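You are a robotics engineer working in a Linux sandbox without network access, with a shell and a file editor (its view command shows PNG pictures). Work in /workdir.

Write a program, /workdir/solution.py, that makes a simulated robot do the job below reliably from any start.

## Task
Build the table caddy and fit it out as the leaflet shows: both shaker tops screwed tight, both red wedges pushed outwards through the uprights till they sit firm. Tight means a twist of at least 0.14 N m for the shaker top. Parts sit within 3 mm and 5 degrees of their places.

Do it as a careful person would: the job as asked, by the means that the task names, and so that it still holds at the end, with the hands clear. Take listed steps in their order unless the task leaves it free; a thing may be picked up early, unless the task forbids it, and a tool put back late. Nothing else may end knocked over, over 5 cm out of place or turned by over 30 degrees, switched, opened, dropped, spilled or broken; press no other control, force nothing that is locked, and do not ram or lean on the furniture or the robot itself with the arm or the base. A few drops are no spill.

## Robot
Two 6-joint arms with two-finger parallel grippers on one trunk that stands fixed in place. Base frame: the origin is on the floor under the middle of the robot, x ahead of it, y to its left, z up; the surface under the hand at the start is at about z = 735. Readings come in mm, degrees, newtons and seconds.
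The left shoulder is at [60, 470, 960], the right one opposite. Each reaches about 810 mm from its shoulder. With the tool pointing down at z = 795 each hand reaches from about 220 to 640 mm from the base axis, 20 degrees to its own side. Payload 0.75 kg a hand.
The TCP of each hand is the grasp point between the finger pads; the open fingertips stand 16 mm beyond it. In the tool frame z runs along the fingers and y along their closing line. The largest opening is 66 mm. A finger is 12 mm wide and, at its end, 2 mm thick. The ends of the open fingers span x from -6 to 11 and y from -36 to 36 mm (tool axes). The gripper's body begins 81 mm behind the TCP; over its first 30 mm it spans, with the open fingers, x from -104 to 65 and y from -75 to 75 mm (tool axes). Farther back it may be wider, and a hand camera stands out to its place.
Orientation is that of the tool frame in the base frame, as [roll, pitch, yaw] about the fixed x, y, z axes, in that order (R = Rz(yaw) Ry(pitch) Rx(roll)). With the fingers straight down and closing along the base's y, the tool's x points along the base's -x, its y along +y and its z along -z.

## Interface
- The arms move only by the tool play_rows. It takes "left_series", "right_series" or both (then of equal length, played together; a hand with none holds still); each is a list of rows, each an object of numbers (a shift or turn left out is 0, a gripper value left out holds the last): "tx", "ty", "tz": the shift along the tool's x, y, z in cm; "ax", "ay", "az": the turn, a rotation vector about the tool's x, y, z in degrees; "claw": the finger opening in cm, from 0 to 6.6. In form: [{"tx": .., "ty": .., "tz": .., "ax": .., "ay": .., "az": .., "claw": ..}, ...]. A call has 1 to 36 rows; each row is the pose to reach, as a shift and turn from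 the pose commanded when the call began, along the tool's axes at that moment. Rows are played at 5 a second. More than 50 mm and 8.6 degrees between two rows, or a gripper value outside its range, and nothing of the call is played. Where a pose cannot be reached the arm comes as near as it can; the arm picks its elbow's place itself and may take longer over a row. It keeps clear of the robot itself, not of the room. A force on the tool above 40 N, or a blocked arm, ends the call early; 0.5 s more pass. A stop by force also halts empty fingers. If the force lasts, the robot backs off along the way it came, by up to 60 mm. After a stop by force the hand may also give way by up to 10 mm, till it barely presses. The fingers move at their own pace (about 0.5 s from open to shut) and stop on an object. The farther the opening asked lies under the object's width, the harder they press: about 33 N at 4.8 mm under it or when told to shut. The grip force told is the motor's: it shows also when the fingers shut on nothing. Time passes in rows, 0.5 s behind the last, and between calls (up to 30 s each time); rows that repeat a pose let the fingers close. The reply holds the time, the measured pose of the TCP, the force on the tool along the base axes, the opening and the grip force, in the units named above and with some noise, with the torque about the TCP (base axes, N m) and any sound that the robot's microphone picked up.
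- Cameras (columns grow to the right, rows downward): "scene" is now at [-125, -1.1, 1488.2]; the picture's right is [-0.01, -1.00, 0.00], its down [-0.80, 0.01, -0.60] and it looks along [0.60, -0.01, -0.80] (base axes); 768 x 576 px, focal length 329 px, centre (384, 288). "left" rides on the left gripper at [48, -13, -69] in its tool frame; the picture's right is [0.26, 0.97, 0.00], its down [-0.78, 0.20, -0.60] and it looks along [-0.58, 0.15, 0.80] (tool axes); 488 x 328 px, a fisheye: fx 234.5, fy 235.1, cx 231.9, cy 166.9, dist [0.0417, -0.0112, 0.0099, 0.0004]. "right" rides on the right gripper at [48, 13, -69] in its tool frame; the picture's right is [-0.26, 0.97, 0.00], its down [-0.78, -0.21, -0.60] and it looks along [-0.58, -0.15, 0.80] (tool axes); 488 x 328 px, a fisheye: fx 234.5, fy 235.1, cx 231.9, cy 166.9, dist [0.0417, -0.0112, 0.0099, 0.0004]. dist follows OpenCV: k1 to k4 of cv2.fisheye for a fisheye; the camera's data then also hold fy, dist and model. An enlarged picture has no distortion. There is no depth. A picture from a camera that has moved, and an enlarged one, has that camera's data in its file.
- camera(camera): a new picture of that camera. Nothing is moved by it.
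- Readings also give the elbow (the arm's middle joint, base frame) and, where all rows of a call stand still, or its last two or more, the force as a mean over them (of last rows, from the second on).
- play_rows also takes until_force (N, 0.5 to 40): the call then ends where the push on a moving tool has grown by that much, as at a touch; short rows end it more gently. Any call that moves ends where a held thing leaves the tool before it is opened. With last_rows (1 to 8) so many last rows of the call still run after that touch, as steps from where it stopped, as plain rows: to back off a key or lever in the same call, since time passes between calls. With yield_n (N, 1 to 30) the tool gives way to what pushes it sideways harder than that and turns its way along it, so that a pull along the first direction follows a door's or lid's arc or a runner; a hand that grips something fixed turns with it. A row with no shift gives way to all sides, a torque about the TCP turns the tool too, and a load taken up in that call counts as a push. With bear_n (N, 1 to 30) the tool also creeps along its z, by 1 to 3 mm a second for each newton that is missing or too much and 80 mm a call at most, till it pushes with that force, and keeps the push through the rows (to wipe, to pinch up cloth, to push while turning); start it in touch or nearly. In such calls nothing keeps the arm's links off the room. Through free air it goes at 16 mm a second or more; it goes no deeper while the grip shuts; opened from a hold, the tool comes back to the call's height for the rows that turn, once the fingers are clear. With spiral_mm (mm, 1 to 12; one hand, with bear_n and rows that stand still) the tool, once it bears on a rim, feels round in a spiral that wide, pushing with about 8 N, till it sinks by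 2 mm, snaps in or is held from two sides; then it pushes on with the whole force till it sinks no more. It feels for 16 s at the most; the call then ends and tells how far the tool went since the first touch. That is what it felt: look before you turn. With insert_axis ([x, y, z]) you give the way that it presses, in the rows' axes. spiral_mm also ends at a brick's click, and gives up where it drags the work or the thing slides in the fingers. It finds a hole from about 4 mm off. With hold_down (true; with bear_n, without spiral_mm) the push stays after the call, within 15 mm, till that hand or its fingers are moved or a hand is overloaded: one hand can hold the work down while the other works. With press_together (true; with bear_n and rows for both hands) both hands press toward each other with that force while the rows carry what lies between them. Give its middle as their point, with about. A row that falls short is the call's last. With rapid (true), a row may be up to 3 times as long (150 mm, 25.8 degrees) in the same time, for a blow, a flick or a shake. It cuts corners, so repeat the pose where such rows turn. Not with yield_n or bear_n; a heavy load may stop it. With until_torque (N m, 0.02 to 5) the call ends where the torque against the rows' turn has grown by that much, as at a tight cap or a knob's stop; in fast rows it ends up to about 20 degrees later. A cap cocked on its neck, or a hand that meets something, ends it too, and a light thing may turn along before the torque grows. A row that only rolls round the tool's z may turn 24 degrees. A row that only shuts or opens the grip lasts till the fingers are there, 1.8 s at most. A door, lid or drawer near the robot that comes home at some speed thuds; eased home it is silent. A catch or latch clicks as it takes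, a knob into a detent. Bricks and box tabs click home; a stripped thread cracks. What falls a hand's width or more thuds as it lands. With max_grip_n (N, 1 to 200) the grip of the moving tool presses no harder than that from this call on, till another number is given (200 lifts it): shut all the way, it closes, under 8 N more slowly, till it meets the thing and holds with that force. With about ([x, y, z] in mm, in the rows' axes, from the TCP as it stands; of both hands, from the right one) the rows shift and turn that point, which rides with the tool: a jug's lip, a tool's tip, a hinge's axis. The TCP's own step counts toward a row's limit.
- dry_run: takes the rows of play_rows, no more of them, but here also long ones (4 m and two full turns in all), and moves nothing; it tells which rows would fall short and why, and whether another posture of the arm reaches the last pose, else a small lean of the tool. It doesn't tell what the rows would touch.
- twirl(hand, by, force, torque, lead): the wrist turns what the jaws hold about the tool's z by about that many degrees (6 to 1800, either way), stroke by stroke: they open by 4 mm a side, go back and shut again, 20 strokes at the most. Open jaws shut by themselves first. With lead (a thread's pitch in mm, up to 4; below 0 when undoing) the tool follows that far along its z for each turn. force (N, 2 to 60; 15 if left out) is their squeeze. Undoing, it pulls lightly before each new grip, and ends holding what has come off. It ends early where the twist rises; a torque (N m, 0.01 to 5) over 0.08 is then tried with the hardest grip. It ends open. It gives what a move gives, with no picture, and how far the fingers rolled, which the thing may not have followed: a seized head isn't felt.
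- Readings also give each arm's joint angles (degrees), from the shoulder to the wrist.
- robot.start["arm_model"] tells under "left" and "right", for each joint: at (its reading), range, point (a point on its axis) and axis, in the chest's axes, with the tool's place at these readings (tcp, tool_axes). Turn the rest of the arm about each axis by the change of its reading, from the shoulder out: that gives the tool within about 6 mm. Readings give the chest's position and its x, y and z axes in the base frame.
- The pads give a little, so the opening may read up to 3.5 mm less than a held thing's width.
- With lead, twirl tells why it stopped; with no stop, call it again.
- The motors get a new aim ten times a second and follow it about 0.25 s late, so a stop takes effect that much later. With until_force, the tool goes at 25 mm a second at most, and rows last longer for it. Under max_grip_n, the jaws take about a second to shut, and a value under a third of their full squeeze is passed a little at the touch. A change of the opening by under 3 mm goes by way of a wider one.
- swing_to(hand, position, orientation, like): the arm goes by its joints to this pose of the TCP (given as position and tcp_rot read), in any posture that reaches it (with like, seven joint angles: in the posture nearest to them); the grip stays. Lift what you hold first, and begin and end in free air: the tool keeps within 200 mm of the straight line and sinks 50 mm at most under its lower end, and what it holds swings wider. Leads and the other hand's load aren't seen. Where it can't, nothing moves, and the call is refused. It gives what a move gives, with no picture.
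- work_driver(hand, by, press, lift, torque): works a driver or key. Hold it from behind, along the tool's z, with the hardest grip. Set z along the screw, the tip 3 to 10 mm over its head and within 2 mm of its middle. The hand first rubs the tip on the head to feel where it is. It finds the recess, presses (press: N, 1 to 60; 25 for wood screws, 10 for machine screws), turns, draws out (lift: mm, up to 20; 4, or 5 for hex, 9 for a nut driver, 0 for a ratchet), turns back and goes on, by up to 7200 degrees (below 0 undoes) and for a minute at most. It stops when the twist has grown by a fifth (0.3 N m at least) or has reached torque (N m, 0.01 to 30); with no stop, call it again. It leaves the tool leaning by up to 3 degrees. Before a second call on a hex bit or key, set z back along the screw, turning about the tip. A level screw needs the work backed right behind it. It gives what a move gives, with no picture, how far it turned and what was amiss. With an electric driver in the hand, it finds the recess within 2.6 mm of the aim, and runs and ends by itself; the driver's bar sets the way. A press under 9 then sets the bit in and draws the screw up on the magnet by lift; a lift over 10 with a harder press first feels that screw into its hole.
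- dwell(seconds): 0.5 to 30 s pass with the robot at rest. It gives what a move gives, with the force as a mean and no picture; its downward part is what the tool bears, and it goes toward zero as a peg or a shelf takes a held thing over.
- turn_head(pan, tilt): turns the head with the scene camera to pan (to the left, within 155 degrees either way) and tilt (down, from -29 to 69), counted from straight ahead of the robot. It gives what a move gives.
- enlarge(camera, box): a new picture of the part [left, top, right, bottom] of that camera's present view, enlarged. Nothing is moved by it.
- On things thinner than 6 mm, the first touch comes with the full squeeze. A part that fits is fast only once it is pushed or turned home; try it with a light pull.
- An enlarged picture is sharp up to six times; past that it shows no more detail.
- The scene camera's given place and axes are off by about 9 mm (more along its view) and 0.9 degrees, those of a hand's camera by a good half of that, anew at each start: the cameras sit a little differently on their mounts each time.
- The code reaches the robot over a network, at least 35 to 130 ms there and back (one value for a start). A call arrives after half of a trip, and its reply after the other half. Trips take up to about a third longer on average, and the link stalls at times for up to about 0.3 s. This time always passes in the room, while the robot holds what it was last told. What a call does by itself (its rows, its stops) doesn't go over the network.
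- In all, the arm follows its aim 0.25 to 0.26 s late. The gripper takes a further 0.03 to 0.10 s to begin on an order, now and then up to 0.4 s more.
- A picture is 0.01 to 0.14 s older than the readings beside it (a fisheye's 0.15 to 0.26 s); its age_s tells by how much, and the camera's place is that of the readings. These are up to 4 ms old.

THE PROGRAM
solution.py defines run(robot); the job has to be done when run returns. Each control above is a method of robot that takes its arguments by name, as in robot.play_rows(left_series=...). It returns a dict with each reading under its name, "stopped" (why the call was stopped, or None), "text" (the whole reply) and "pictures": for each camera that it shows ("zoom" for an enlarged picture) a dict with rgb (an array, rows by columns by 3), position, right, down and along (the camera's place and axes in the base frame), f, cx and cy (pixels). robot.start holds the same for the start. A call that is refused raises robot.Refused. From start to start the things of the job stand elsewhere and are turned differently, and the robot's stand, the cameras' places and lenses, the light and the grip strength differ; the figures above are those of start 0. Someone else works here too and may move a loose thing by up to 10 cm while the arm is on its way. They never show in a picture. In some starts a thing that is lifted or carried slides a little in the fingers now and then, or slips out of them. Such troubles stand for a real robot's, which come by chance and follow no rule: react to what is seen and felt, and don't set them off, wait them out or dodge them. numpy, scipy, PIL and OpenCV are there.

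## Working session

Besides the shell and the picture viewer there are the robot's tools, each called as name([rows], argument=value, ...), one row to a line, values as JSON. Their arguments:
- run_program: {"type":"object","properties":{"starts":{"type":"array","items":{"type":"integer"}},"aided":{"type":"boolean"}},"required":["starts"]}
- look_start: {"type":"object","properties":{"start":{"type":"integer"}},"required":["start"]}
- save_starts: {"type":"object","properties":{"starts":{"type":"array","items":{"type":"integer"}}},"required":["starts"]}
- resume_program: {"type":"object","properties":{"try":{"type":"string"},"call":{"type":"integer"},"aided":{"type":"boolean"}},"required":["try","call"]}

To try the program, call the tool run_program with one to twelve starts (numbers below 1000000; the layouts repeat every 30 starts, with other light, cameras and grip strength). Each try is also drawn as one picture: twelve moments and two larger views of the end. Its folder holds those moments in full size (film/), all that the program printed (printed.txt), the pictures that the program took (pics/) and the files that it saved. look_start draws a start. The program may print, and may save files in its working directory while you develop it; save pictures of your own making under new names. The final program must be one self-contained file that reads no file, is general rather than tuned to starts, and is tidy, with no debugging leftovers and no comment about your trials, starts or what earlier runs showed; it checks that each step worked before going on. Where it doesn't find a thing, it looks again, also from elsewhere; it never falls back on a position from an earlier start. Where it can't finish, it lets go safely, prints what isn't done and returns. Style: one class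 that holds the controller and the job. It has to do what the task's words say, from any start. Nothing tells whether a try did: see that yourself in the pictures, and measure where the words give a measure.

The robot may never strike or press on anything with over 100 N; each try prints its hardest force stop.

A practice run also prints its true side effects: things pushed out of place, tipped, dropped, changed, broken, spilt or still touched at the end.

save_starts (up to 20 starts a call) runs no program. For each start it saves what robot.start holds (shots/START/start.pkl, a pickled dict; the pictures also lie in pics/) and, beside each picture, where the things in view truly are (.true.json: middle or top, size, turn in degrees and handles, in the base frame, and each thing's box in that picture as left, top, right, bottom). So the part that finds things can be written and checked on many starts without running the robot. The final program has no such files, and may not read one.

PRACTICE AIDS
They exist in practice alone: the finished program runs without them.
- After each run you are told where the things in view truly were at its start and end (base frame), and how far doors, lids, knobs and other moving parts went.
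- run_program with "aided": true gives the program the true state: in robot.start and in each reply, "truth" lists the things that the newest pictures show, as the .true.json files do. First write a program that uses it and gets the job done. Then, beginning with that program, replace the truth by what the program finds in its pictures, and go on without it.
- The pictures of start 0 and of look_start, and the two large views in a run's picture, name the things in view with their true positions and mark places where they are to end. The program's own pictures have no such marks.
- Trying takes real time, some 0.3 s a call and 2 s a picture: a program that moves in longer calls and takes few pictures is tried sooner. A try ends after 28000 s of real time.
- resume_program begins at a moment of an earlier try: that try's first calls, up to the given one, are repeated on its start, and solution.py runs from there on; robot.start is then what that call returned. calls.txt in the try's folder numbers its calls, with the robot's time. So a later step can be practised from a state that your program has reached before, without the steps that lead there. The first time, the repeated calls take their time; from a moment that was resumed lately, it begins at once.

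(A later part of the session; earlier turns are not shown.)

```bash
cd /workdir && cat src/c_vision.py src/d_arm.py
```

```text
# ---------------------------------------------------------------- pictures

BINS = 8


def camera_pose(picture):
    u, _, v = np.linalg.svd(np.c_[picture["right"], picture["down"], picture["along"]])
    return pose(u @ v, picture["position"])


def make_view(picture):
    """A picture prepared for the search for edges."""
    lab = cv2.cvtColor(picture["rgb"].astype(np.float32) / 255, cv2.COLOR_RGB2Lab)
    lab = cv2.GaussianBlur(lab, (0, 0), 0.8) * np.float32([1, 1.3, 1.3])
    logs = np.log(cv2.GaussianBlur(picture["rgb"].astype(np.float32), (0, 0), 0.8) + 6)
    return Record(rgb=picture["rgb"], lab=lab, tint=logs[..., :2] - logs[..., 1:], distances=None,
                  size=np.array(lab.shape[1::-1]),
                  focal=np.array([picture["f"], picture.get("fy", picture["f"])]),
                  centre=np.array([picture["cx"], picture["cy"]]) - 0.5,
                  bend=picture.get("dist") if picture.get("model") == "fisheye" else None)


def project(view, points):
    """Pixels of points given in the camera's axes."""
    if view.bend is None:
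        return view.centre + view.focal * points[..., :2] / np.maximum(points[..., 2:], 1.0)
    radius = norm(points[..., :2])[..., None] + 1e-9
    angle = np.arctan2(radius, points[..., 2:])
    angle = angle * (1 + sum(k * angle ** (2 * i + 2) for i, k in enumerate(view.bend)))
    return view.centre + view.focal * points[..., :2] * angle / radius


def in_picture(view, pixels, border=3):
    return np.all((pixels > border) & (pixels < view.size - 1 - border), axis=-1)


def edge_distances(view):
    """For each edge direction, the distance from every pixel to such an edge."""
    if view.distances is None:
        gx = cv2.Sobel(view.lab, cv2.CV_32F, 1, 0, scale=0.125)
        gy = cv2.Sobel(view.lab, cv2.CV_32F, 0, 1, scale=0.125)
        xx, yy, xy = (gx * gx).sum(2), (gy * gy).sum(2), (gx * gy).sum(2)
        angle, strength = 0.5 * np.arctan2(2 * xy, xx - yy), np.sqrt(xx + yy)
        low = max(0.9, 3.0 * float(np.median(strength[::4, ::4])))
        edges = cv2.Canny((100 * strength * np.cos(angle)).astype(np.int16),
                          (100 * strength * np.sin(angle)).astype(np.int16),
                          100 * low, 180 * low, L2gradient=True) > 0
        turns = angle[edges] / np.pi * BINS
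        view.distances = np.empty((BINS,) + edges.shape, np.float32)
        for k in range(BINS):
            free = np.ones(edges.shape, np.uint8)
            free[edges] = np.abs((turns - k + BINS / 2) % BINS - BINS / 2) > 0.95
            view.distances[k] = np.minimum(cv2.distanceTransform(free, cv2.DIST_L2, 3), 300)
    return view.distances


def edge_nearness(view, pixels, normals, scale):
    """Near 1 where an edge with that normal lies within about scale pixels."""
    bins = np.rint(np.arctan2(normals[..., 1], normals[..., 0]) / np.pi * BINS).astype(int) % BINS
    at = np.clip(np.rint(pixels), 0, view.size - 1).astype(int)
    distance = edge_distances(view)[bins, at[..., 1], at[..., 0]]
    return np.where(in_picture(view, pixels, 0), 1 / (1 + (distance / scale) ** 2), 0.3)


def edges_across(view, pixels, normals, reach):
    """Offsets and strengths (0 to 1) of the edges met along each normal."""
    steps = np.arange(-reach - 2, reach + 3, dtype=np.float32)
    along = normals[:, ::-1] * [1, -1]
    profile = 0
    for side in (-1.5, 0, 1.5):
        grid = (pixels + side * along)[:, None] + steps[:, None] * normals[:, None]
        profile = profile + cv2.remap(view.lab, grid.astype(np.float32), None, cv2.INTER_LINEAR,
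                                      borderMode=cv2.BORDER_REPLICATE) / 3
    slope = norm(profile[:, 2:] - profile[:, :-2]) / 2
    before, here, after = slope[:, :-2], slope[:, 1:-1], slope[:, 2:]
    peak = (here >= before) & (here > after)
    fine = np.where(peak, 0.5 * (after - before) / np.maximum(2 * here - before - after, 1e-6), 0)
    clear = np.maximum(here - 0.6, 0) ** 2
    return steps[2:-2] + fine, peak * clear / (clear + 1.0)


def solid_length(shape, points, eye):
    """How much of the shape lies on the way from each point to the eye."""
    total = np.zeros(len(points))
    rays = eye - points
    nearest = np.clip(((shape.centre - points) * rays).sum(1) / (rays * rays).sum(1), 0, 1)
    near = np.flatnonzero(norm(points + nearest[:, None] * rays - shape.centre) < shape.radius)
    for sign, planes in shape.pieces if len(near) else ():
        slope = rays[near] @ planes[:, :3].T
        slope[np.abs(slope) < 1e-9] = 1e-9
        crossing = -(points[near] @ planes[:, :3].T + planes[:, 3]) / slope
        first = np.maximum(np.where(slope < 0, crossing, 0).max(1), 0)
        last = np.minimum(np.where(slope > 0, crossing, 1).min(1), 1)
        total[near] += sign * np.maximum(last - first, 0)
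    return total * norm(rays)


def in_sight(points, eye, blockers):
    """Which points are hidden from the eye by none of the (shape, pose) pairs."""
    free = np.ones(len(points), bool)
    for shape, place in blockers:
        free[free] = solid_length(shape, local(place, points[free]), local(place, eye)) < 0.4
    return free


def outline(shape, eye):
    """Points, directions and weights of the edges that an eye in the shape's frame sees."""
    rows = [shape.edges]
    for radius, low, high in shape.barrels:
        spread = np.arccos(min(radius / max(norm(eye[:2]), 1e-6), 1))
        heights = np.arange(low + 1, high - 0.5, 2.0)
        for angle in np.arctan2(eye[1], eye[0]) + np.array([spread, -spread]):
            side = np.tile([radius * np.cos(angle), radius * np.sin(angle), 0, 0, 0, 1, 1], (len(heights), 1))
            side[:, 2] = heights
            rows.append(side)
    rows = np.vstack(rows)
    rows = rows[solid_length(shape, rows[:, :3], eye) < 0.4]
    return rows[:, :3], rows[:, 3:6], rows[:, 6]


# ---------------------------------------------------------------- fitting

def spread(mm, degrees):
    """The doubt of a pose: its columns are twists of one standard deviation."""
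    deviations = np.r_[np.broadcast_to(mm, 3), np.radians(np.broadcast_to(degrees, 3))]
    return np.diag(deviations)[:, deviations > 0]


def frame(start, doubt=np.zeros((6, 0)), pivot=None, carrier=None):
    """A pose to be fitted. It also follows whatever its carrier is found to do."""
    return Record(start=start, pose=start, doubt=doubt, carrier=carrier,
                  pivot=start[:3, 3] if pivot is None else pivot)


def sighting(view, camera, shape, body, blockers=()):
    """A shape in a picture; camera and body are frames, blockers (shape, frame) pairs."""
    return Record(view=view, camera=camera, shape=shape, body=body, blockers=blockers,
                  count=0, match=0.0)


def motion_at(item, point):
    """How the unknowns move a frame, as twists about the given point."""
    motion = item.motion.copy()
    motion[:3] -= skew(point - item.pivot) @ motion[3:]
    return motion


def link_frames(sightings):
    """Numbers the unknowns of all frames; returns the frames, carriers first, and the count."""
    frames = []

    def add(item):
        if item is not None and not any(item is known for known in frames):
            add(item.carrier)
            frames.append(item)

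    for seen in sightings:
        for item in [seen.camera, seen.body] + [body for _, body in seen.blockers]:
            add(item)
    total, first = sum(item.doubt.shape[1] for item in frames), 0
    for item in frames:
        item.columns = slice(first, first + item.doubt.shape[1])
        first = item.columns.stop
        item.motion = np.zeros((6, total)) if item.carrier is None else motion_at(item.carrier, item.pivot)
        item.motion[:, item.columns] = item.doubt
    return frames, total


def set_frames(frames, unknowns):
    for item in frames:
        item.pose = item.start
        if item.doubt.shape[1]:
            item.pose = twisted(item.start, item.doubt @ unknowns[item.columns], item.pivot)
        if item.carrier is not None:
            item.pose = item.carrier.pose @ inverse(item.carrier.start) @ item.pose


def choose_edges(seen):
    eye = seen.camera.pose[:3, 3]
    points, directions, weights = outline(seen.shape, local(seen.body.pose, eye))
    world = apply(seen.body.pose, points)
    ahead = local(seen.camera.pose, world)
    slant = norm(np.cross(directions @ seen.body.pose[:3, :3].T, unit(world - eye)))
    keep = (ahead[:, 2] > 8) & in_picture(seen.view, project(seen.view, ahead)) & (slant > 0.2)
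    keep[keep] = in_sight(world[keep], eye, [(shape, body.pose) for shape, body in seen.blockers
                                             if body is not seen.body])
    seen.points, seen.directions, seen.weights = points[keep], directions[keep], (weights * slant)[keep]


def linearise(seen):
    """Pixels and normals of a sighting's edges, and how the unknowns move the pixels."""
    camera, body = seen.camera.pose, seen.body.pose
    world = apply(body, seen.points)
    ahead = local(camera, world)
    pixels = project(seen.view, ahead)
    slope = np.stack([(project(seen.view, ahead + 0.01 * row) - pixels) * 100 for row in camera[:3, :3]], 2)
    along = unit(np.einsum("nij,nj->ni", slope, seen.directions @ body[:3, :3].T))
    motion = motion_at(seen.body, body[:3, 3]) - motion_at(seen.camera, body[:3, 3])
    by_twist = np.concatenate([slope, np.cross((world - body[:3, 3])[:, None], slope)], 2)
    return pixels, along[:, ::-1] * [1, -1], by_twist @ motion


def search(sightings, frames, unknowns, columns):
    """Finds some of the unknowns roughly, by drawing samples ever closer round the best ones."""
    random = np.random.default_rng(0)
    unknowns = unknowns.copy()
    root = 1.3 * np.eye(len(unknowns[columns]))
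    stride = max(1, sum(len(seen.points) for seen in sightings) // 260)
    for stage in range(14):
        set_frames(frames, unknowns)
        steps = random.standard_normal(((250 if stage == 0 else 80) * len(root), len(root))) @ root.T
        steps[0] = 0
        score, weight, widest = 0, 1e-9, 0
        for seen in sightings:
            every = max(1, min(stride, len(seen.points) // 40))
            pixels, normals, slope = (a[::every] for a in linearise(seen))
            moves = (steps @ slope[..., columns].reshape(-1, len(root)).T).reshape(len(steps), -1, 2)
            width = np.sqrt((moves[:50] ** 2).mean())
            weights = seen.weights[::every]
            score = score + edge_nearness(seen.view, pixels + moves, normals, max(1.5, 0.25 * width)) @ weights
            weight, widest = weight + weights.sum(), max(widest, width)
        score = score / weight - 0.003 * ((unknowns[columns] + steps) ** 2).sum(1)
        best = steps[np.argsort(-score)[:5 * len(root)]]
        share = np.exp(-3 * np.arange(len(best)) / len(best))
        offsets = (best - best[0]) * np.sqrt(share / share.sum())[:, None]
        root = np.linalg.cholesky(0.45 * offsets.T @ offsets + 0.08 * root @ root.T)
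        unknowns[columns] += best[0]
        if widest < 1.5:
            break
    return unknowns


def search_frames(sightings, frames, unknowns):
    """Searches for one frame after the other, the most doubtful first."""
    slopes = [linearise(seen)[2] for seen in sightings]
    widths = np.array([[np.sqrt((slope[..., item.columns] ** 2).sum(2).mean()) for slope in slopes]
                       for item in frames])
    for k in np.argsort(-widths.max(1)):
        if widths[k].max() > 1.5:
            touched = [seen for seen, width in zip(sightings, widths[k]) if width > 0.01]
            unknowns = search(touched, frames, unknowns, frames[k].columns)
    return unknowns


def refine(sightings, frames, unknowns, blurs):
    """Draws the edges onto those in the pictures; returns the unknowns and their precision."""
    precision = np.eye(len(unknowns))
    for blur in blurs:
        set_frames(frames, unknowns)
        precision, pull = np.eye(len(unknowns)), -unknowns
        for seen in sightings:
            pixels, normals, slope = linearise(seen)
            offsets, strengths = edges_across(seen.view, pixels, normals, int(3 * blur + 1))
            belief = strengths * np.exp(-0.5 * (offsets / blur) ** 2)
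            found = belief.sum(1)
            seen.misses = (belief * offsets).sum(1) / (found + 1e-9)
            seen.found = found / (found + 0.1)
            trust = seen.weights * seen.found
            trust = trust / (0.3 + trust.sum() / 150)
            rows = np.einsum("ni,nij->nj", normals, slope)
            precision = precision + (rows.T * trust) @ rows
            pull = pull + rows.T @ (trust * seen.misses)
            seen.count = float(seen.weights.sum())
            seen.match = float(seen.weights ** 2 @ (found > 0.12) / (seen.weights ** 2).sum())
        unknowns = unknowns + np.linalg.solve(precision, pull)
    set_frames(frames, unknowns)
    return unknowns, precision


def fit(sightings, wide=True):
    """Fits all frames of the sightings. Returns the share of edges found and the covariance."""
    frames, total = link_frames(sightings)
    unknowns = np.zeros(total)

    def usable():
        set_frames(frames, unknowns)
        for seen in sightings:
            choose_edges(seen)
            seen.count = seen.match = 0.0
        return [seen for seen in sightings if len(seen.points) > 5]

    shown = usable()
    if wide and shown:
        unknowns = search_frames(shown, frames, unknowns)
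        shown = usable()
    unknowns, _ = refine(shown, frames, unknowns, (2.5, 2.0, 1.6, 1.3))
    shown = usable()
    unknowns, precision = refine(shown, frames, unknowns, (1.1, 0.9, 0.7, 0.7))
    count = sum(seen.count for seen in shown)
    return Record(count=count, match=sum(seen.match * seen.count for seen in shown) / (count + 1e-9),
                  covariance=np.linalg.inv(precision), surprise=float(norm(unknowns)))


# ---------------------------------------------------------------- arms

SIDE = {"left": 1, "right": -1}
DOWN = pose(np.diag([-1.0, 1, -1]))
ELBOW_OFFSET, UPPER_ARM, FOREARM, HAND_LENGTH = 59.55, 300.0, 300.0, 199.8
JOINT_RANGE = np.radians([[-150, 150], [-95, 68], [27, 170], [-140, 140], [9, 122], [-172, 172]])
JOINT_AXES = (2, 1, 1, 2, 1, 2)
JOINT_STEPS = ((0, 0, 0), (0, 0, 0), (ELBOW_OFFSET, 0, UPPER_ARM), (0, 0, FOREARM), (0, 0, 0), (0, 0, 0))
FINGERTIP = np.array([3.0, 0, 10])
FULL_OPENING = 66.0


def shoulder(hand):
    return np.array([60.0, 470.0 * SIDE[hand], 960.0])


def links(hand, joints):
    """The poses of the six links and of the tool, for any number of postures."""
    joints = np.asarray(joints)
    poses = [shift(shoulder(hand))]
    for k, (axis, step) in enumerate(zip(JOINT_AXES, JOINT_STEPS)):
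        a, b = (axis + 1) % 3, (axis + 2) % 3
        link = np.zeros(joints.shape[:-1] + (4, 4)) + shift(step)
        link[..., a, a] = link[..., b, b] = np.cos(joints[..., k])
        link[..., b, a] = np.sin(joints[..., k])
        link[..., a, b] = -link[..., b, a]
        poses.append(poses[-1] @ link)
    return poses[1:] + [poses[-1] @ shift(0, 0, HAND_LENGTH)]


def forward(hand, joints):
    """The tool's pose, and the twist of the tool for a turn of each joint."""
    *chain, tool = links(hand, joints)
    axes = np.array([link[:3, axis] for link, axis in zip(chain, JOINT_AXES)])
    return tool, np.c_[np.cross(axes, tool[:3, 3] - np.array(chain)[:, :3, 3]), axes].T


def backward(hand, tools):
    """The joints, elbow up, for any number of tool poses; out of reach the elbow is straight."""
    x, y, z = np.moveaxis(tools[..., :3, 3] - HAND_LENGTH * tools[..., :3, 2] - shoulder(hand), -1, 0)
    upper, kink = np.hypot(ELBOW_OFFSET, UPPER_ARM), np.arctan2(ELBOW_OFFSET, UPPER_ARM)
    bend = np.arccos(np.clip((x * x + y * y + z * z - upper ** 2 - FOREARM ** 2) / (2 * upper * FOREARM), -1, 1))
    lift = np.arctan2(np.hypot(x, y), z) - np.arctan2(FOREARM * np.sin(bend), upper + FOREARM * np.cos(bend))
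    joints = np.stack([np.arctan2(y, x), lift - kink, bend + kink, 0 * x, 0 * x, 0 * x], -1)
    rest = np.swapaxes(links(hand, joints)[2][..., :3, :3], -1, -2) @ tools[..., :3, :3]
    joints[..., 3] = np.arctan2(rest[..., 1, 2], rest[..., 0, 2])
    joints[..., 4] = np.arccos(np.clip(rest[..., 2, 2], -1, 1))
    joints[..., 5] = np.arctan2(rest[..., 2, 1], -rest[..., 2, 0])
    return joints


def leeway(joints):
    """Degrees left to the nearest joint limit."""
    return np.degrees(np.minimum(joints - JOINT_RANGE[:, 0], JOINT_RANGE[:, 1] - joints).min(-1))


def droop(hand, joints):
    """How far the joints must be aimed beyond a posture to bear the arm's own weight."""
    *chain, tool = links(hand, joints)
    points = np.array(chain)[:, :3, 3]
    axes = np.array([link[:3, axis] for link, axis in zip(chain, JOINT_AXES)])
    torques = np.zeros(6)
    for centre, mass, count in ((0.2 * points[1] + 0.8 * points[2], 0.8, 2), (points[2:4].mean(0), 0.75, 3),
                                (apply(tool, [-12, 0, -110]), 0.8, 6)):
        torques[:count] += (np.cross(centre - points, 0.00981 * mass * Z) * axes).sum(1)[:count]
    return np.radians([0, 0.135, 0.15, 0.8, 0.8, 0.8]) * torques


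# Unknowns of an arm's calibration, as standard deviations: joint zeros, the foot, the flange.
CALIBRATION_SPREAD = np.r_[np.radians([1.0, 0.6, 0.9, 2.8, 2.2, 2.2]), 14, 14, 5, np.radians([0.3, 0.3, 1.0]),
                           1.2, 1.2, 1.2, np.radians([0.25, 0.25, 0.25])]
MODEL_NOISE = spread(0.5, 0.1) ** 2


def calibrated_frames(hand, unknowns):
    values = unknowns * CALIBRATION_SPREAD
    return values[:6], twisted(np.eye(4), values[6:12], shoulder(hand)), twisted(np.eye(4), values[12:])


def calibrated(hand, unknowns, joints):
    """The tool's true pose at these readings, and how the unknowns move it."""
    zeros, foot, flange = calibrated_frames(hand, unknowns)
    tool, by_joints = forward(hand, joints + zeros)
    tool = foot @ tool @ flange
    by_foot = np.eye(6)
    by_foot[:3, 3:] = -skew(tool[:3, 3] - shoulder(hand))
    return tool, np.c_[by_joints, by_foot, np.kron(np.eye(2), tool[:3, :3])] * CALIBRATION_SPREAD


def solve_calibration(hand, unknowns, fixes):
    """Best unknowns and their covariance, given (joints, tool pose, precision) triples."""
    covariance = np.eye(len(unknowns))
    for stage in range(4):
        precision, pull = np.eye(len(unknowns)), -unknowns
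        for joints, seen, weight in fixes:
            tool, slope = calibrated(hand, unknowns, joints)
            miss = twist_between(tool, seen)
            weight = weight / (1 + min(stage, 1) * miss @ weight @ miss / 12)
            precision, pull = precision + slope.T @ weight @ slope, pull + slope.T @ weight @ miss
        covariance = np.linalg.inv(precision)
        unknowns = unknowns + covariance @ pull
    return unknowns, covariance


# ---------------------------------------------------------------- collisions

def bead_line(start, end, radius, count):
    return np.c_[np.linspace(start, end, count), np.full(count, radius)]


def finger_beads():
    """Spheres (x, y, z, radius) that cover the finger on the tool's +y side."""
    rows = []
    for z in (14, 10, 5, -1, -8, -17, -28, -41, -55, -68):
        radius = np.clip(0.6 + 0.185 * (15.4 - z), 1.8, 12.5)
        low = np.interp(z, [-50, 15], [-25, -1.6]) + 0.8 * radius
        high = np.interp(z, [-48, -35, 15], [33, 18, 9]) - 0.8 * radius
        y = 0.105 * (16 - max(z, -55)) + radius - 0.5
        rows.append(bead_line((low, y, z), (high, y, z), radius, 3))
    return np.vstack(rows)


FINGERS = {side: finger_shape(side) for side in (-1, 1)}
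FINGER_BEADS = finger_beads()
HAND = {hand: block_shape([(-26, 28), (-77, 77), (-102, -68)], [(-26, 24), (-33, 33), (-220, -100)],
                          [(-113, -24), (-23, 23), (-144, -93)], [(26, 67), (-1 * side, -29 * side), (-92, -72)])
        for hand, side in SIDE.items()}
HAND_BEADS = {hand: np.vstack([*[bead_line((x, -65, -88), (x, 65, -88), 18, 8) for x in (-13, 15)],
                               bead_line((0, 0, -122), (0, 0, -195), 42, 3),
                               *[bead_line((-95, y, -112), (-74, y, -124), 24, 2) for y in (-9, 9)],
                               [(-50, 0, -127, 24), (54, -14.5 * side, -77, 18), (36, -9 * side, -88, 12)]])
              for hand, side in SIDE.items()}
FOREARM_SHAPE = block_shape([(-26, 26), (-52, 52), (-110, 22)], [(-42, 42), (-46, 46), (-330, -110)])
FOREARM_BEADS = np.vstack([*[bead_line((0, y, -85), (0, y, -15), 36, 3) for y in (-26, 26)],
                           bead_line((0, 0, -290), (0, 0, -130), 52, 4)])
UPPER_ARM_SHAPE = block_shape([(-28, 75), (-55, 55), (0, 325)])
JAWS = block_shape([(-26, 34), (-60, 60), (-70, 16)])
TRUNK = block_shape([(-300, 178), (-640, 640), (0, 850)])


def surface_points(shape, step=22.0):
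    points = []
    for *box, rounding in shape.solids:
        half = np.array(box[3:])
        grid = np.array(list(itertools.product(*[np.linspace(-h, h, int(2 * h / step) + 2) for h in half])))
        grid = grid[np.isclose(np.abs(grid), half).any(1)]
        if rounding:
            grid[:, :2] *= np.minimum(rounding / (norm(grid[:, :2]) + 1e-9), 1)[:, None]
        points.append(grid + box[:3])
    return np.vstack(points)


def carried(poses, beads):
    """The beads as each of the poses places them."""
    centres = beads[:, :3] @ np.swapaxes(poses[:, :3, :3], 1, 2) + poses[:, None, :3, 3]
    return np.concatenate([centres, np.broadcast_to(beads[:, 3:], centres.shape[:2] + beads[0, 3:].shape)], 2)


def gripper_beads(hand, tools, width):
    """Beads of both fingers and of the gripper's body, for each tool pose and opening."""
    slide = np.reshape(width, (-1, 1, 1)) / 2 * tools[:, None, :, 1]
    fingers = [carried(tools, FINGER_BEADS * [1, side, 1, 1]) + side * slide for side in FINGERS]
    return np.concatenate(fingers, 1), carried(tools, HAND_BEADS[hand])


def solid_distance(solids, points):
    x, y, z = np.abs(points.T[:, None] - solids.T[:3, :, None]) - solids.T[3:6, :, None]
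    rounding = solids[:, 6:]

    def corner(a, b):
        return np.sqrt(np.maximum(a, 0) ** 2 + np.maximum(b, 0) ** 2) + np.minimum(np.maximum(a, b), 0)

    return corner(corner(x + rounding, y + rounding) - rounding, z).min(0)


def clearance(beads, obstacles, limit=40.0):
    """The distance of each bead from the (shape, pose) pairs, up to the limit."""
    flat = np.ascontiguousarray(beads.reshape(-1, 4).T)
    free = np.full(flat.shape[1], float(limit))
    reach = flat[3] + limit
    for shape, place in obstacles:
        along = place[:3, :3].T @ flat[:3]
        along -= (place[:3, 3] @ place[:3, :3] + shape.centre)[:, None]
        near = np.flatnonzero((np.abs(along) - shape.half[:, None]).max(0) < reach)
        if len(near):
            distances = solid_distance(shape.solids, along[:, near].T + shape.centre) - flat[3, near]
            free[near] = np.minimum(free[near], distances)
    return free.reshape(beads.shape[:-1])
```

```bash
cd /workdir && cat src/g_control.py
```

```text
# ---------------------------------------------------------------- the job

FRICTION = np.radians([0.13, 0.7, 0.33, 0.11, 0.15, 0.12])
LEVERS = np.array([550, 550, 380, 200, 200, 60])
LIFT = 30
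FIXED = np.zeros((6, 0))
IN_HAND = spread([2.5, 0.7, 2.5], [1.5, 3.5, 1.5])


def new_arm(hand):
    """push holds by how much each joint must be aimed past its goal, going down and going up."""
    return Record(hand=hand, joints=None, width=FULL_OPENING, opening=FULL_OPENING, command=None, load=None, grip=None,
                  push=np.array([-FRICTION, FRICTION]), way=np.zeros(6, int),
                  unknowns=np.zeros(18), covariance=np.eye(18), fixes=[], trim=np.eye(4), mount=None)


def new_thing(kind, place):
    return Record(kind=kind, pose=place, seat=None)


def lying_doubt(thing, mm):
    degrees = 0 if thing.kind.symmetry > 4 and lean(thing.pose) < 20 else np.degrees(0.6 * mm / thing.kind.shape.radius)
    return spread([mm, mm, 0.2], [0.1, 0.1, degrees])


def centre_of(thing):
    return apply(thing.pose, thing.kind.shape.centre)


def stretch(points):
    """For each arm, how far these points lie beyond the easy reach of an upright tool."""
    return np.array([np.maximum(norm(points + 210 * Z - shoulder(hand)) - 560, 0) for hand in SIDE])


class Caddy:
    """The controller and the job. A step that goes wrong raises RuntimeError and is tried again."""

    def __init__(self, robot):
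        self.robot = robot
        self.arms = {hand: new_arm(hand) for hand in SIDE}
        self.things, self.fixtures, self.reserved = [], [(TRUNK, np.eye(4))], []
        self.table = new_thing(BENCH, shift(560, 0, TABLE))
        self.base = None
        self.scene, self.lenses, self.grey = None, {}, {}
        self.random = np.random.default_rng(0)

    # ------------------------------------------------------------ moving

    def note(self, reply):
        """Takes over the readings; the finely read position sharpens the joint angles."""
        self.reply = reply
        for hand, arm in self.arms.items():
            side = SIDE[hand]
            joints = np.radians(np.delete(reply[f"{hand}_joint angles"], 2)) * [-side, 1, 1, -side, 1, -side]
            read = pose(Rotation.from_euler("xyz", reply[f"{hand}_tcp_rot"], degrees=True).as_matrix(),
                        reply[f"{hand}_position"])
            tool, slope = forward(hand, joints)
            weighted = slope.T * np.repeat([1e2, 1e6], 3)
            arm.joints = joints + np.linalg.solve(weighted @ slope + 1e6 * np.eye(6),
                                                  weighted @ twist_between(tool, read))
            arm.width = reply[f"{hand}_gripper_width"]
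            if arm.load is not None:
                arm.load.pose = self.tool(arm) @ arm.grip

    def tool(self, arm, joints=None):
        zeros, foot, flange = calibrated_frames(arm.hand, arm.unknowns)
        return foot @ links(arm.hand, (arm.joints if joints is None else joints) + zeros)[-1] @ flange @ arm.trim

    def solve(self, arm, tools):
        zeros, foot, flange = calibrated_frames(arm.hand, arm.unknowns)
        return backward(arm.hand, inverse(foot) @ tools @ inverse(flange @ arm.trim)) - zeros

    def swing(self, arm, joints):
        """Goes to a posture by an absolute command, from which later rows can be counted."""
        arm.command = forward(arm.hand, joints + droop(arm.hand, joints))[0]
        side = SIDE[arm.hand]
        self.note(self.robot.swing_to(
            hand=arm.hand, position=arm.command[:3, 3].tolist(),
            orientation=Rotation.from_matrix(arm.command[:3, :3]).as_euler("xyz", degrees=True).tolist(),
            like=np.insert(np.degrees(joints) * [-side, 1, 1, -side, 1, -side], 2, 0).tolist()))

    def play(self, arm, commands, opening=None, **options):
        """Plays the commanded poses, one to a row."""
        for first in range(0, len(commands), 36):
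            batch = np.array(commands[first:first + 36])
            rows = [dict(zip(("tx", "ty", "tz", "ax", "ay", "az"),
                             [*(step[:3, 3] / 10).tolist(), *np.degrees(rotation_vector(step)).tolist()]))
                    for step in inverse(arm.command) @ batch]
            if opening is not None:
                rows[0]["claw"] = float(np.clip(opening / 10, 0, 6.6))
            self.note(self.robot.play_rows(**{f"{arm.hand}_series": rows}, **options))
            arm.command = None if self.reply["stopped"] else batch[-1]
            if self.reply["stopped"]:
                raise RuntimeError(f"the {arm.hand} arm stopped: {self.reply['stopped']}")

    def drive(self, arm, path, opening=None, free=True):
        """Follows postures, aiming past each for weight and friction. Free moves teach how far."""
        if arm.command is None:
            self.swing(arm, arm.joints)
        start = last = arm.joints
        every, commands = np.arange(6), []
        for joints in path:
            moving = np.abs(joints - last) * LEVERS > 0.35
            arm.way, last = np.where(moving, joints > last, arm.way), np.where(moving, joints, last)
            commands.append(forward(arm.hand, joints + droop(arm.hand, joints) + arm.push[arm.way, every])[0])
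        self.play(arm, commands + commands[-1:], opening)
        if free:
            miss = np.clip(path[-1] - arm.joints, -0.03, 0.03)
            far = np.abs(path[-1] - start) > 0.05
            arm.push[arm.way, every] += miss - 0.6 * np.clip(miss, -0.005, 0.005)
            band = np.clip((arm.push[1] - arm.push[0]) / 2, 0.7 * FRICTION, 1.4 * FRICTION)
            band = np.where(far, (band + FRICTION) / 2, band)
            arm.push[1 - arm.way, every] = arm.push[arm.way, every] + 2 * band * (1 - 2 * arm.way)

    def paced(self, arm, path, stride):
        """Picks rows from a dense path, easing in and out, at most about stride mm apart."""
        tools = self.tool(arm, path)
        steps = np.max([norm(np.diff(tools[:, :3, 3], axis=0)) / stride,
                        norm(rotation_vector(np.linalg.inv(tools[:-1]) @ tools[1:])) / np.radians(6),
                        np.abs(np.diff(path, axis=0)).max(1) / np.radians(8)], axis=0)
        done = np.r_[0, np.cumsum(steps + 1e-9)]
        count = int(done[-1]) + 4 if done[-1] > 1 else 2
        speeds = np.minimum(np.minimum(np.arange(1, count + 1), np.arange(count, 0, -1)), 4)
        marks = np.cumsum(speeds) / speeds.sum() * done[-1]
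        return np.array([np.interp(marks, done, column) for column in path.T]).T

    def line(self, arm, goal):
        start = self.tool(arm)
        twist = twist_between(start, goal)
        path = self.solve(arm, np.array([twisted(start, share * twist) for share in np.linspace(0, 1, 16)]))
        if leeway(path).min() < min(-6, leeway(arm.joints) - 1) or np.abs(np.diff(path, axis=0)).max() > 0.4:
            raise RuntimeError(f"a straight move is out of the {arm.hand} arm's reach")
        return path

    def glide(self, arm, goal, stride=14, opening=None, free=True):
        self.drive(arm, self.paced(arm, self.line(arm, goal), stride), opening, free)

    def settle(self, arm, goal, point=FINGERTIP, within=0.8, stride=14, opening=None):
        """Glides to the goal and corrects until the given point of the tool is there."""
        self.glide(arm, goal, stride, opening)
        for _ in range(4):
            miss = apply(goal, point) - apply(self.tool(arm), point)
            if norm(miss * [1, 1, 0.6]) < within:
                break
            self.glide(arm, goal)

    def set_opening(self, arm, opening):
        if arm.command is None:
            self.swing(arm, arm.joints)
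        self.play(arm, [arm.command] * 3, opening)

    # ------------------------------------------------------------ keeping clear

    def arm_bodies(self, arm):
        zeros, foot, _ = calibrated_frames(arm.hand, arm.unknowns)
        chain, tool = links(arm.hand, arm.joints + zeros), self.tool(arm)
        return ([(FINGERS[side], tool @ shift(0, side * arm.width / 2, 0)) for side in FINGERS]
                + [(HAND[arm.hand], tool), (FOREARM_SHAPE, foot @ chain[3]), (UPPER_ARM_SHAPE, foot @ chain[1])])

    def bodies(self, *but):
        return self.fixtures + [(thing.kind.shape, thing.pose) for thing in self.things
                                if not any(thing is other for other in but)]

    def obstacles(self, arm):
        other, = [other for other in self.arms.values() if other is not arm]
        return (self.bodies(arm.load) + [(BENCH.shape, self.table.pose), (JAWS, self.tool(other))]
                + self.arm_bodies(other)[2:])

    def arm_beads(self, arm, joints, width):
        """Beads of the fingers and of the rest of the arm, for each posture."""
        zeros, foot, _ = calibrated_frames(arm.hand, arm.unknowns)
        fingers, hand = gripper_beads(arm.hand, self.tool(arm, joints), width)
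        forearm = carried(foot @ links(arm.hand, joints + zeros)[3], FOREARM_BEADS)
        return fingers, np.concatenate([hand, forearm], 1)

    def room(self, arm, joints, width, limit=50):
        """For each posture, how far the arm and its load stay from everything else."""
        beads = list(self.arm_beads(arm, joints, width))
        if arm.load is not None:
            beads.append(carried(self.tool(arm, joints) @ arm.grip, arm.load.kind.beads))
        return clearance(np.concatenate(beads, 1), self.obstacles(arm), limit).min(1)

    def way_out(self, arm, joints, width, margin):
        """Small steps from a posture up and away from what is near."""
        steps = [joints]
        while len(steps) < 16:
            twists = self.random.standard_normal((60, 6)) @ spread(7, 3) + [0, 0, 5, 0, 0, 0]
            tools = np.array([twisted(self.tool(arm, steps[-1]), twist) for twist in twists])
            joints = self.solve(arm, tools)
            room = self.room(arm, joints, width, margin + 14)
            best = np.argmax(room + 0.15 * twists[:, 2] + 0.3 * np.minimum(leeway(joints), 10) - 99 * (leeway(joints) < 0))
            steps.append(joints[best])
            if room[best] > margin + 12:
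                break
        return steps[1:]

    def waypoints(self, arm, goal):
        """Postures above the direct way to the goal posture."""
        between = self.tool(arm, np.linspace(arm.joints, goal, 5))
        inward = unit((shoulder(arm.hand) - between[:, :3, 3]) * [1, 1, 0])
        return self.solve(arm, np.array([
            twisted(tool, np.r_[up * Z + back * way, slant * np.cross(Z, way)]) for tool, way in zip(between, inward)
            for up in (0, 45, 100, 160, 230) for back, slant in ((0, 0), (0, 0.3), (70, 0), (150, 0.2))]))

    def route(self, arm, goal, width, margin):
        """A short, dense path to the goal posture that keeps the margin, except near its ends."""
        nodes = np.vstack([*[self.way_out(arm, end, width, margin) for end in (arm.joints, goal)], self.waypoints(arm, goal)])
        nodes = np.vstack([arm.joints, goal, nodes[leeway(nodes) > 0]])
        room, ends = self.room(arm, nodes[:2], width), self.tool(arm, nodes[:2])[:, :3, 3]

        def free(joints):
            from_ends = norm(self.tool(arm, joints)[:, None, :3, 3] - ends)
            return self.room(arm, joints, width, margin + 1) > np.minimum(margin, (room - 2 + 0.1 * from_ends).min(1))

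        nodes = nodes[free(nodes)]
        places = self.tool(arm, nodes)[:, :3, 3]
        lengths = norm(places[:, None] - places) + 60 * np.abs(nodes[:, None] - nodes).max(2)
        queue, paths = [(0.0, 0.0, 0, 0)], {}
        while queue and 1 not in paths:
            _, cost, before, node = heapq.heappop(queue)
            leg = np.linspace(nodes[before], nodes[node], int(lengths[before, node] / 12) + 2)
            if node not in paths and free(leg[::4]).all() and free(leg).all():
                paths[node] = np.vstack([paths[before], leg]) if paths else leg
                for after, length in enumerate(lengths[node] + cost + 30):
                    heapq.heappush(queue, (length + 1.6 * lengths[after, 1], length, node, after))
        return paths.get(1)

    def travel(self, arm, goal, opening=None, margin=24):
        arm.trim = np.eye(4)
        for share in (1, 0.8, 0.6, 0.4, 0.3):
            path = self.route(arm, self.solve(arm, goal), max(arm.width, opening or 0), share * margin)
            if path is not None:
                self.drive(arm, self.paced(arm, path, 24 if arm.load is not None else 36), opening)
                return
        raise RuntimeError(f"the {arm.hand} arm finds no free way")

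    def park(self, *arms):
        for arm in arms:
            goal = shift(300, 700 * SIDE[arm.hand], 1080) @ DOWN
            if gap(self.tool(arm), goal)[0] > 60:
                self.travel(arm, goal)

    # ------------------------------------------------------------ seeing

    def eye(self, camera):
        return self.scene if camera == "scene" else self.tool(self.arms[camera]) @ self.arms[camera].mount

    def photograph(self, camera, point, radius):
        """An enlarged view of what lies within the radius round the point."""
        lens, ahead = self.lenses[camera], local(self.eye(camera), point)
        if camera == "scene":
            size = np.clip(2 * radius * lens.focal[1] / ahead[2], 96, lens.size[1]) * np.array([4 / 3, 1])
        else:
            size = np.clip(2 * np.arctan(radius / norm(ahead)) * lens.focal[1], 110, 320) * np.ones(2)
        middle = np.clip(project(lens, ahead), size / 2, lens.size - size / 2)
        reply = self.robot.enlarge(camera=camera, box=np.r_[middle - size / 2, middle + size / 2].tolist())
        view = make_view(reply["pictures"]["zoom"])
        view.camera, view.tint = camera, view.tint - self.grey.get(camera, 0)
        return view

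    def tool_doubt(self, arm):
        slope = calibrated(arm.hand, arm.unknowns, arm.joints)[1]
        return np.linalg.cholesky(slope @ arm.covariance @ slope.T + MODEL_NOISE)

    def measure(self, views, doubts, arm=None, wide=True):
        """Fits the things of the (thing, doubt) pairs, and the arm's tool, to the views.

        Nothing is changed. For each thing the result holds its pose, the number of its edge
        points in sight and the share of them that was found.
        """
        tools = {hand: frame(self.tool(other), self.tool_doubt(other) if other is arm else FIXED)
                 for hand, other in self.arms.items()}
        limbs = {hand: [(shape, frame(place, carrier=tools[hand])) for shape, place in self.arm_bodies(other)]
                 for hand, other in self.arms.items()}
        carriers = {id(other.load): tools[hand] for hand, other in self.arms.items()}
        wanted, frames, base = {id(thing): doubt for thing, doubt in doubts}, {}, None
        for thing in sorted(self.things + [thing for thing, _ in doubts], key=lambda thing: thing.kind is not BASE):
            if id(thing) not in frames:
                carrier = carriers.get(id(thing), base if thing.seat is not None else None)
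                pivot = apply(carrier.start, FINGERTIP) if id(thing) in carriers else None
                frames[id(thing)] = thing.kind.shape, frame(thing.pose, wanted.get(id(thing), FIXED), pivot, carrier)
                base = frames[id(thing)][1] if thing.kind is BASE else base
        standing = [(shape, frame(place)) for shape, place in self.fixtures] + list(frames.values())
        sightings = []
        for view in views:
            blockers = standing + [limb for hand in limbs for limb in limbs[hand][:2 if hand == view.camera else None]]
            camera = frame(self.eye(view.camera), carrier=tools.get(view.camera))
            shown = [frames[key] for key in wanted] + (limbs[arm.hand][:2] if arm and view.camera == "scene" else [])
            sightings += [sighting(view, camera, shape, body, blockers) for shape, body in shown]
        result = fit(sightings, wide)
        result.sightings, result.tool, result.things = sightings, arm and tools[arm.hand], []
        for thing, _ in doubts:
            body = frames[id(thing)][1]
            own = [seen for seen in sightings if seen.body is body]
            count = sum(seen.count for seen in own)
            result.things.append(Record(thing=thing, pose=body.pose, count=count,
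                                        match=sum(seen.match * seen.count for seen in own) / (count + 1e-9)))
        return result

    def accept(self, result, arm=None):
        """Takes over a measurement, and lets it improve the arm's calibration."""
        for seen in result.things:
            seen.thing.pose = seen.pose
        if arm is not None:
            tool, whiten = result.tool, np.linalg.inv(result.tool.doubt)
            gained = whiten.T @ (np.linalg.inv(result.covariance[tool.columns, tool.columns]) - np.eye(6)) @ whiten
            arm.fixes.append((arm.joints, tool.pose, np.linalg.solve(np.eye(6) + gained @ MODEL_NOISE, gained)))
            arm.unknowns, arm.covariance = solve_calibration(arm.hand, arm.unknowns, arm.fixes)
            arm.trim = inverse(calibrated(arm.hand, arm.unknowns, arm.joints)[0]) @ tool.pose
            if arm.load is not None:
                arm.grip = inverse(tool.pose) @ arm.load.pose

    def all_of(self, kind):
        return [thing for thing in self.things if thing.kind is kind]

    def on_table(self, points, margin=0.0):
        return np.all(np.abs(local(self.table.pose, points)[..., :2]) < BENCH.shape.solids[0, 3:5] - margin, axis=-1)

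    def set_grey(self, camera, pairs):
        """Takes the table's colour in these (view, eye) pairs as that camera's neutral."""
        grid = np.array(list(itertools.product(range(330, 700, 12), range(-520, 520, 12), [TABLE])))
        tints = []
        for view, eye in pairs:
            pixels = project(view, local(eye, grid))
            u, v = pixels[in_picture(view, pixels)].astype(int).T
            bare = ~silhouettes(view, eye, self.bodies())[v, u] & (view.lab[v, u, 0] > 30)
            tints.append(view.tint[v, u][bare])
        tints = np.vstack(tints)
        grey = np.median(tints, axis=0)
        for _ in range(3):
            grey = np.median(tints[np.argsort(norm(tints - grey))[:len(tints) // 2]], axis=0)
        self.grey[camera] = grey
        for view, _ in pairs:
            view.tint = view.tint - grey

    def overview(self):
        return [self.photograph("scene", [470, y, 770], 250) for y in (380, 0, -400)]

    def screens(self, *but):
        return self.bodies(*but) + [body for arm in self.arms.values() for body in self.arm_bodies(arm)]

    def detect(self, kind, views, rests=None, levels=(0,)):
        """Adds the likeliest part of that kind that the views show and a closer look confirms."""
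        candidates, screens = [], self.screens()
        for view in views:
            eye = self.eye(view.camera)
            known = cv2.dilate(silhouettes(view, eye, screens).astype(np.uint8), np.ones((3, 3))) > 0
            for rest, level in itertools.product(rests or kind.rests, levels):
                candidates += [(score, place, view.camera) for score, place in propose(
                    view, eye, kind, rest, known, TABLE + level, lambda points: self.on_table(points, -20))[:3]]
        tried = []
        for score, place, camera in sorted(candidates, key=lambda candidate: -candidate[0]):
            middle = apply(place, kind.shape.centre)
            if score < 0.62 or len(tried) > 2 or any(norm(middle - other) < 0.5 * kind.shape.radius for other in tried):
                continue
            tried.append(middle)
            view = self.photograph(camera, middle, kind.shape.radius + 12)
            rivals = [other for rival, other, _ in candidates if rival > score - 0.2
                      and norm(apply(other, kind.shape.centre) - middle) < 0.5 * kind.shape.radius]
            best = max((self.measure([view], [(thing, lying_doubt(thing, 3))]).things[0]
                        for thing in (new_thing(kind, other) for other in rivals)), key=lambda seen: seen.match)
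            colour = colour_share(view, self.eye(camera), kind, best.pose, screens)[0]
            if best.match > 0.72 and best.count > 25 and colour > 0.4:
                self.things.append(new_thing(kind, best.pose))
                return self.things[-1]
        return None

    def level_scene(self, views):
        """Corrects the scene camera's height and tilt, so that all that was found lies on the table."""
        views = views + [self.photograph("scene", centre_of(thing), 140) for thing in self.things
                         if thing.kind.name in (RACK.name, BASE.name, PLATE.name)]
        for things, doubt in ((self.things, spread([0, 0, 8], [0.9, 0.9, 0])),
                              (self.things + [self.table], spread([0, 0, 1], [0.1, 0.1, 0]))):
            camera = frame(self.scene, doubt, np.array([500, 0, TABLE]))
            bodies = [(thing.kind.shape, frame(thing.pose, spread([5, 5, 0], [0, 0, 0.5]))) for thing in things]
            blockers = bodies + [(shape, frame(place)) for shape, place in self.screens(*self.things)]
            fit([sighting(view, camera, *body, blockers) for view in views for body in bodies], things is not self.things)
            self.scene = camera.pose
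            for thing, (_, body) in zip(things, bodies):
                thing.pose = body.pose

    def survey(self):
        """Clears the view and finds the table and what stands on it."""
        self.note(self.robot.start)
        for hand, arm in self.arms.items():
            picture = self.robot.camera(camera=hand)["pictures"][hand]
            self.lenses[hand] = make_view(picture)
            arm.mount = inverse(forward(hand, arm.joints)[0]) @ camera_pose(picture)
        for arm in self.arms.values():
            self.swing(arm, self.solve(arm, shift(300, 700 * SIDE[arm.hand], 1080) @ DOWN))
        self.robot.turn_head(pan=0, tilt=48)
        picture = self.robot.camera(camera="scene")["pictures"]["scene"]
        self.lenses["scene"], self.scene = make_view(picture), camera_pose(picture)
        views = self.overview()
        self.set_grey("scene", [(view, self.scene) for view in views])
        rack = self.detect(RACK, views)
        if rack is None:
            raise RuntimeError("the rack of the uprights is not in sight")
        rack.pose = nearest_turn(RACK, rack.pose, turn(Z, -90))
        self.table.pose = rack.pose @ turn(Z, 90) @ shift(40, 250, 0)
        self.things += [new_thing(UPRIGHT, rack.pose @ socket) for socket in RACK_SOCKETS]
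        for kind in (HOLDER, HOLDER, PLATE, BASE):
            self.detect(kind, views, kind.rests[:1], (16, 0) if kind is PLATE else (0,))
        self.level_scene(views)
        for kind in (BAR, SHAKER, SHAKER, POT, TOP, TOP, WEDGE, WEDGE):
            self.detect(kind, views, kind.rests[:1])
        self.fixtures.append((BACK_OF_TABLE, self.table.pose))
        self.fixtures += [(BATTENS, plate.pose) for plate in self.all_of(PLATE) if plate.pose[2, 3] > TABLE + 8]

    def viewpoints(self, arm, point, distances, margin=45):
        """Free tool poses, turned in all sorts of ways, from which the hand's camera sees the point."""
        count = 1500
        angles = self.random.uniform([-np.pi, 0, -np.pi], [np.pi, 0.75, np.pi], (count, 3))
        tools = np.tile(np.eye(4), (count, 1, 1))
        tools[:, :3, :3] = Rotation.from_euler("ZYZ", angles).as_matrix() @ DOWN[:3, :3]
        ahead = apply(arm.mount, np.outer(self.random.uniform(*distances, count), unit([0, -0.33, 1])))
        tools[:, :3, 3] = point - np.einsum("nij,nj->ni", tools[:, :3, :3], ahead)
        eyes = (tools @ arm.mount)[:, :3, 3]
        tools = tools[(leeway(self.solve(arm, tools)) > 6) & (unit(eyes - point)[:, 2] > 0.6)]
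        return tools[self.room(arm, self.solve(arm, tools), FULL_OPENING) > margin]

    def calibrate_mount(self, arm):
        """Finds the hand camera's true place from its view of the fingers."""
        camera, sightings = frame(arm.mount, spread(3.8, 0.35)), []
        for opening in (14, 40, FULL_OPENING):
            self.set_opening(arm, opening)
            view = self.photograph(arm.hand, apply(self.eye(arm.hand), [0, 0, 100]), 100)
            fingers = [(FINGERS[side], frame(shift(0, side * arm.width / 2, 0))) for side in FINGERS]
            sightings += [sighting(view, camera, *finger, fingers) for finger in fingers]
        fits = []
        for trial in range(12):
            camera.start = twisted(arm.mount, camera.doubt @ self.random.standard_normal(6) * min(trial, 1))
            fits.append((fit(sightings).match, camera.pose))
            if fits[-1][0] > 0.85:
                break
        arm.mount = max(fits, key=lambda pair: pair[0])[1]

    def calibrate(self, arm):
        """Looks at the boards from the postures that tell most about the arm's errors."""
        marks = [thing for thing in self.things if thing.kind.name in (BASE.name, PLATE.name, RACK.name)]
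        tools = np.vstack([self.viewpoints(arm, centre_of(mark), (230, 400))[:150] for mark in marks])
        slopes = np.array([calibrated(arm.hand, arm.unknowns, joints)[1] for joints in self.solve(arm, tools)])
        unused = np.ones(len(tools), bool)
        for attempt in range(16):
            gain = np.linalg.slogdet(slopes @ arm.covariance @ slopes.swapaxes(1, 2) + MODEL_NOISE)[1]
            best = np.argmax(np.where(unused, gain, -np.inf))
            unused &= norm(tools[:, :3, 3] - tools[best, :3, 3]) > 40
            self.travel(arm, tools[best], margin=40)
            if attempt == 0:
                self.calibrate_mount(arm)
            view = self.photograph(arm.hand, apply(self.eye(arm.hand), [0, -30, 100]), 75)
            result = self.measure([view], [(thing, FIXED) for thing in self.things], arm)
            if result.match > 0.62 and result.count > 200:
                self.accept(result, arm)
                if arm.hand not in self.grey:
                    self.set_grey(arm.hand, [(view, self.eye(arm.hand))])
            if len(arm.fixes) == 7:
                return
        raise RuntimeError(f"the {arm.hand} arm could not be calibrated")
```

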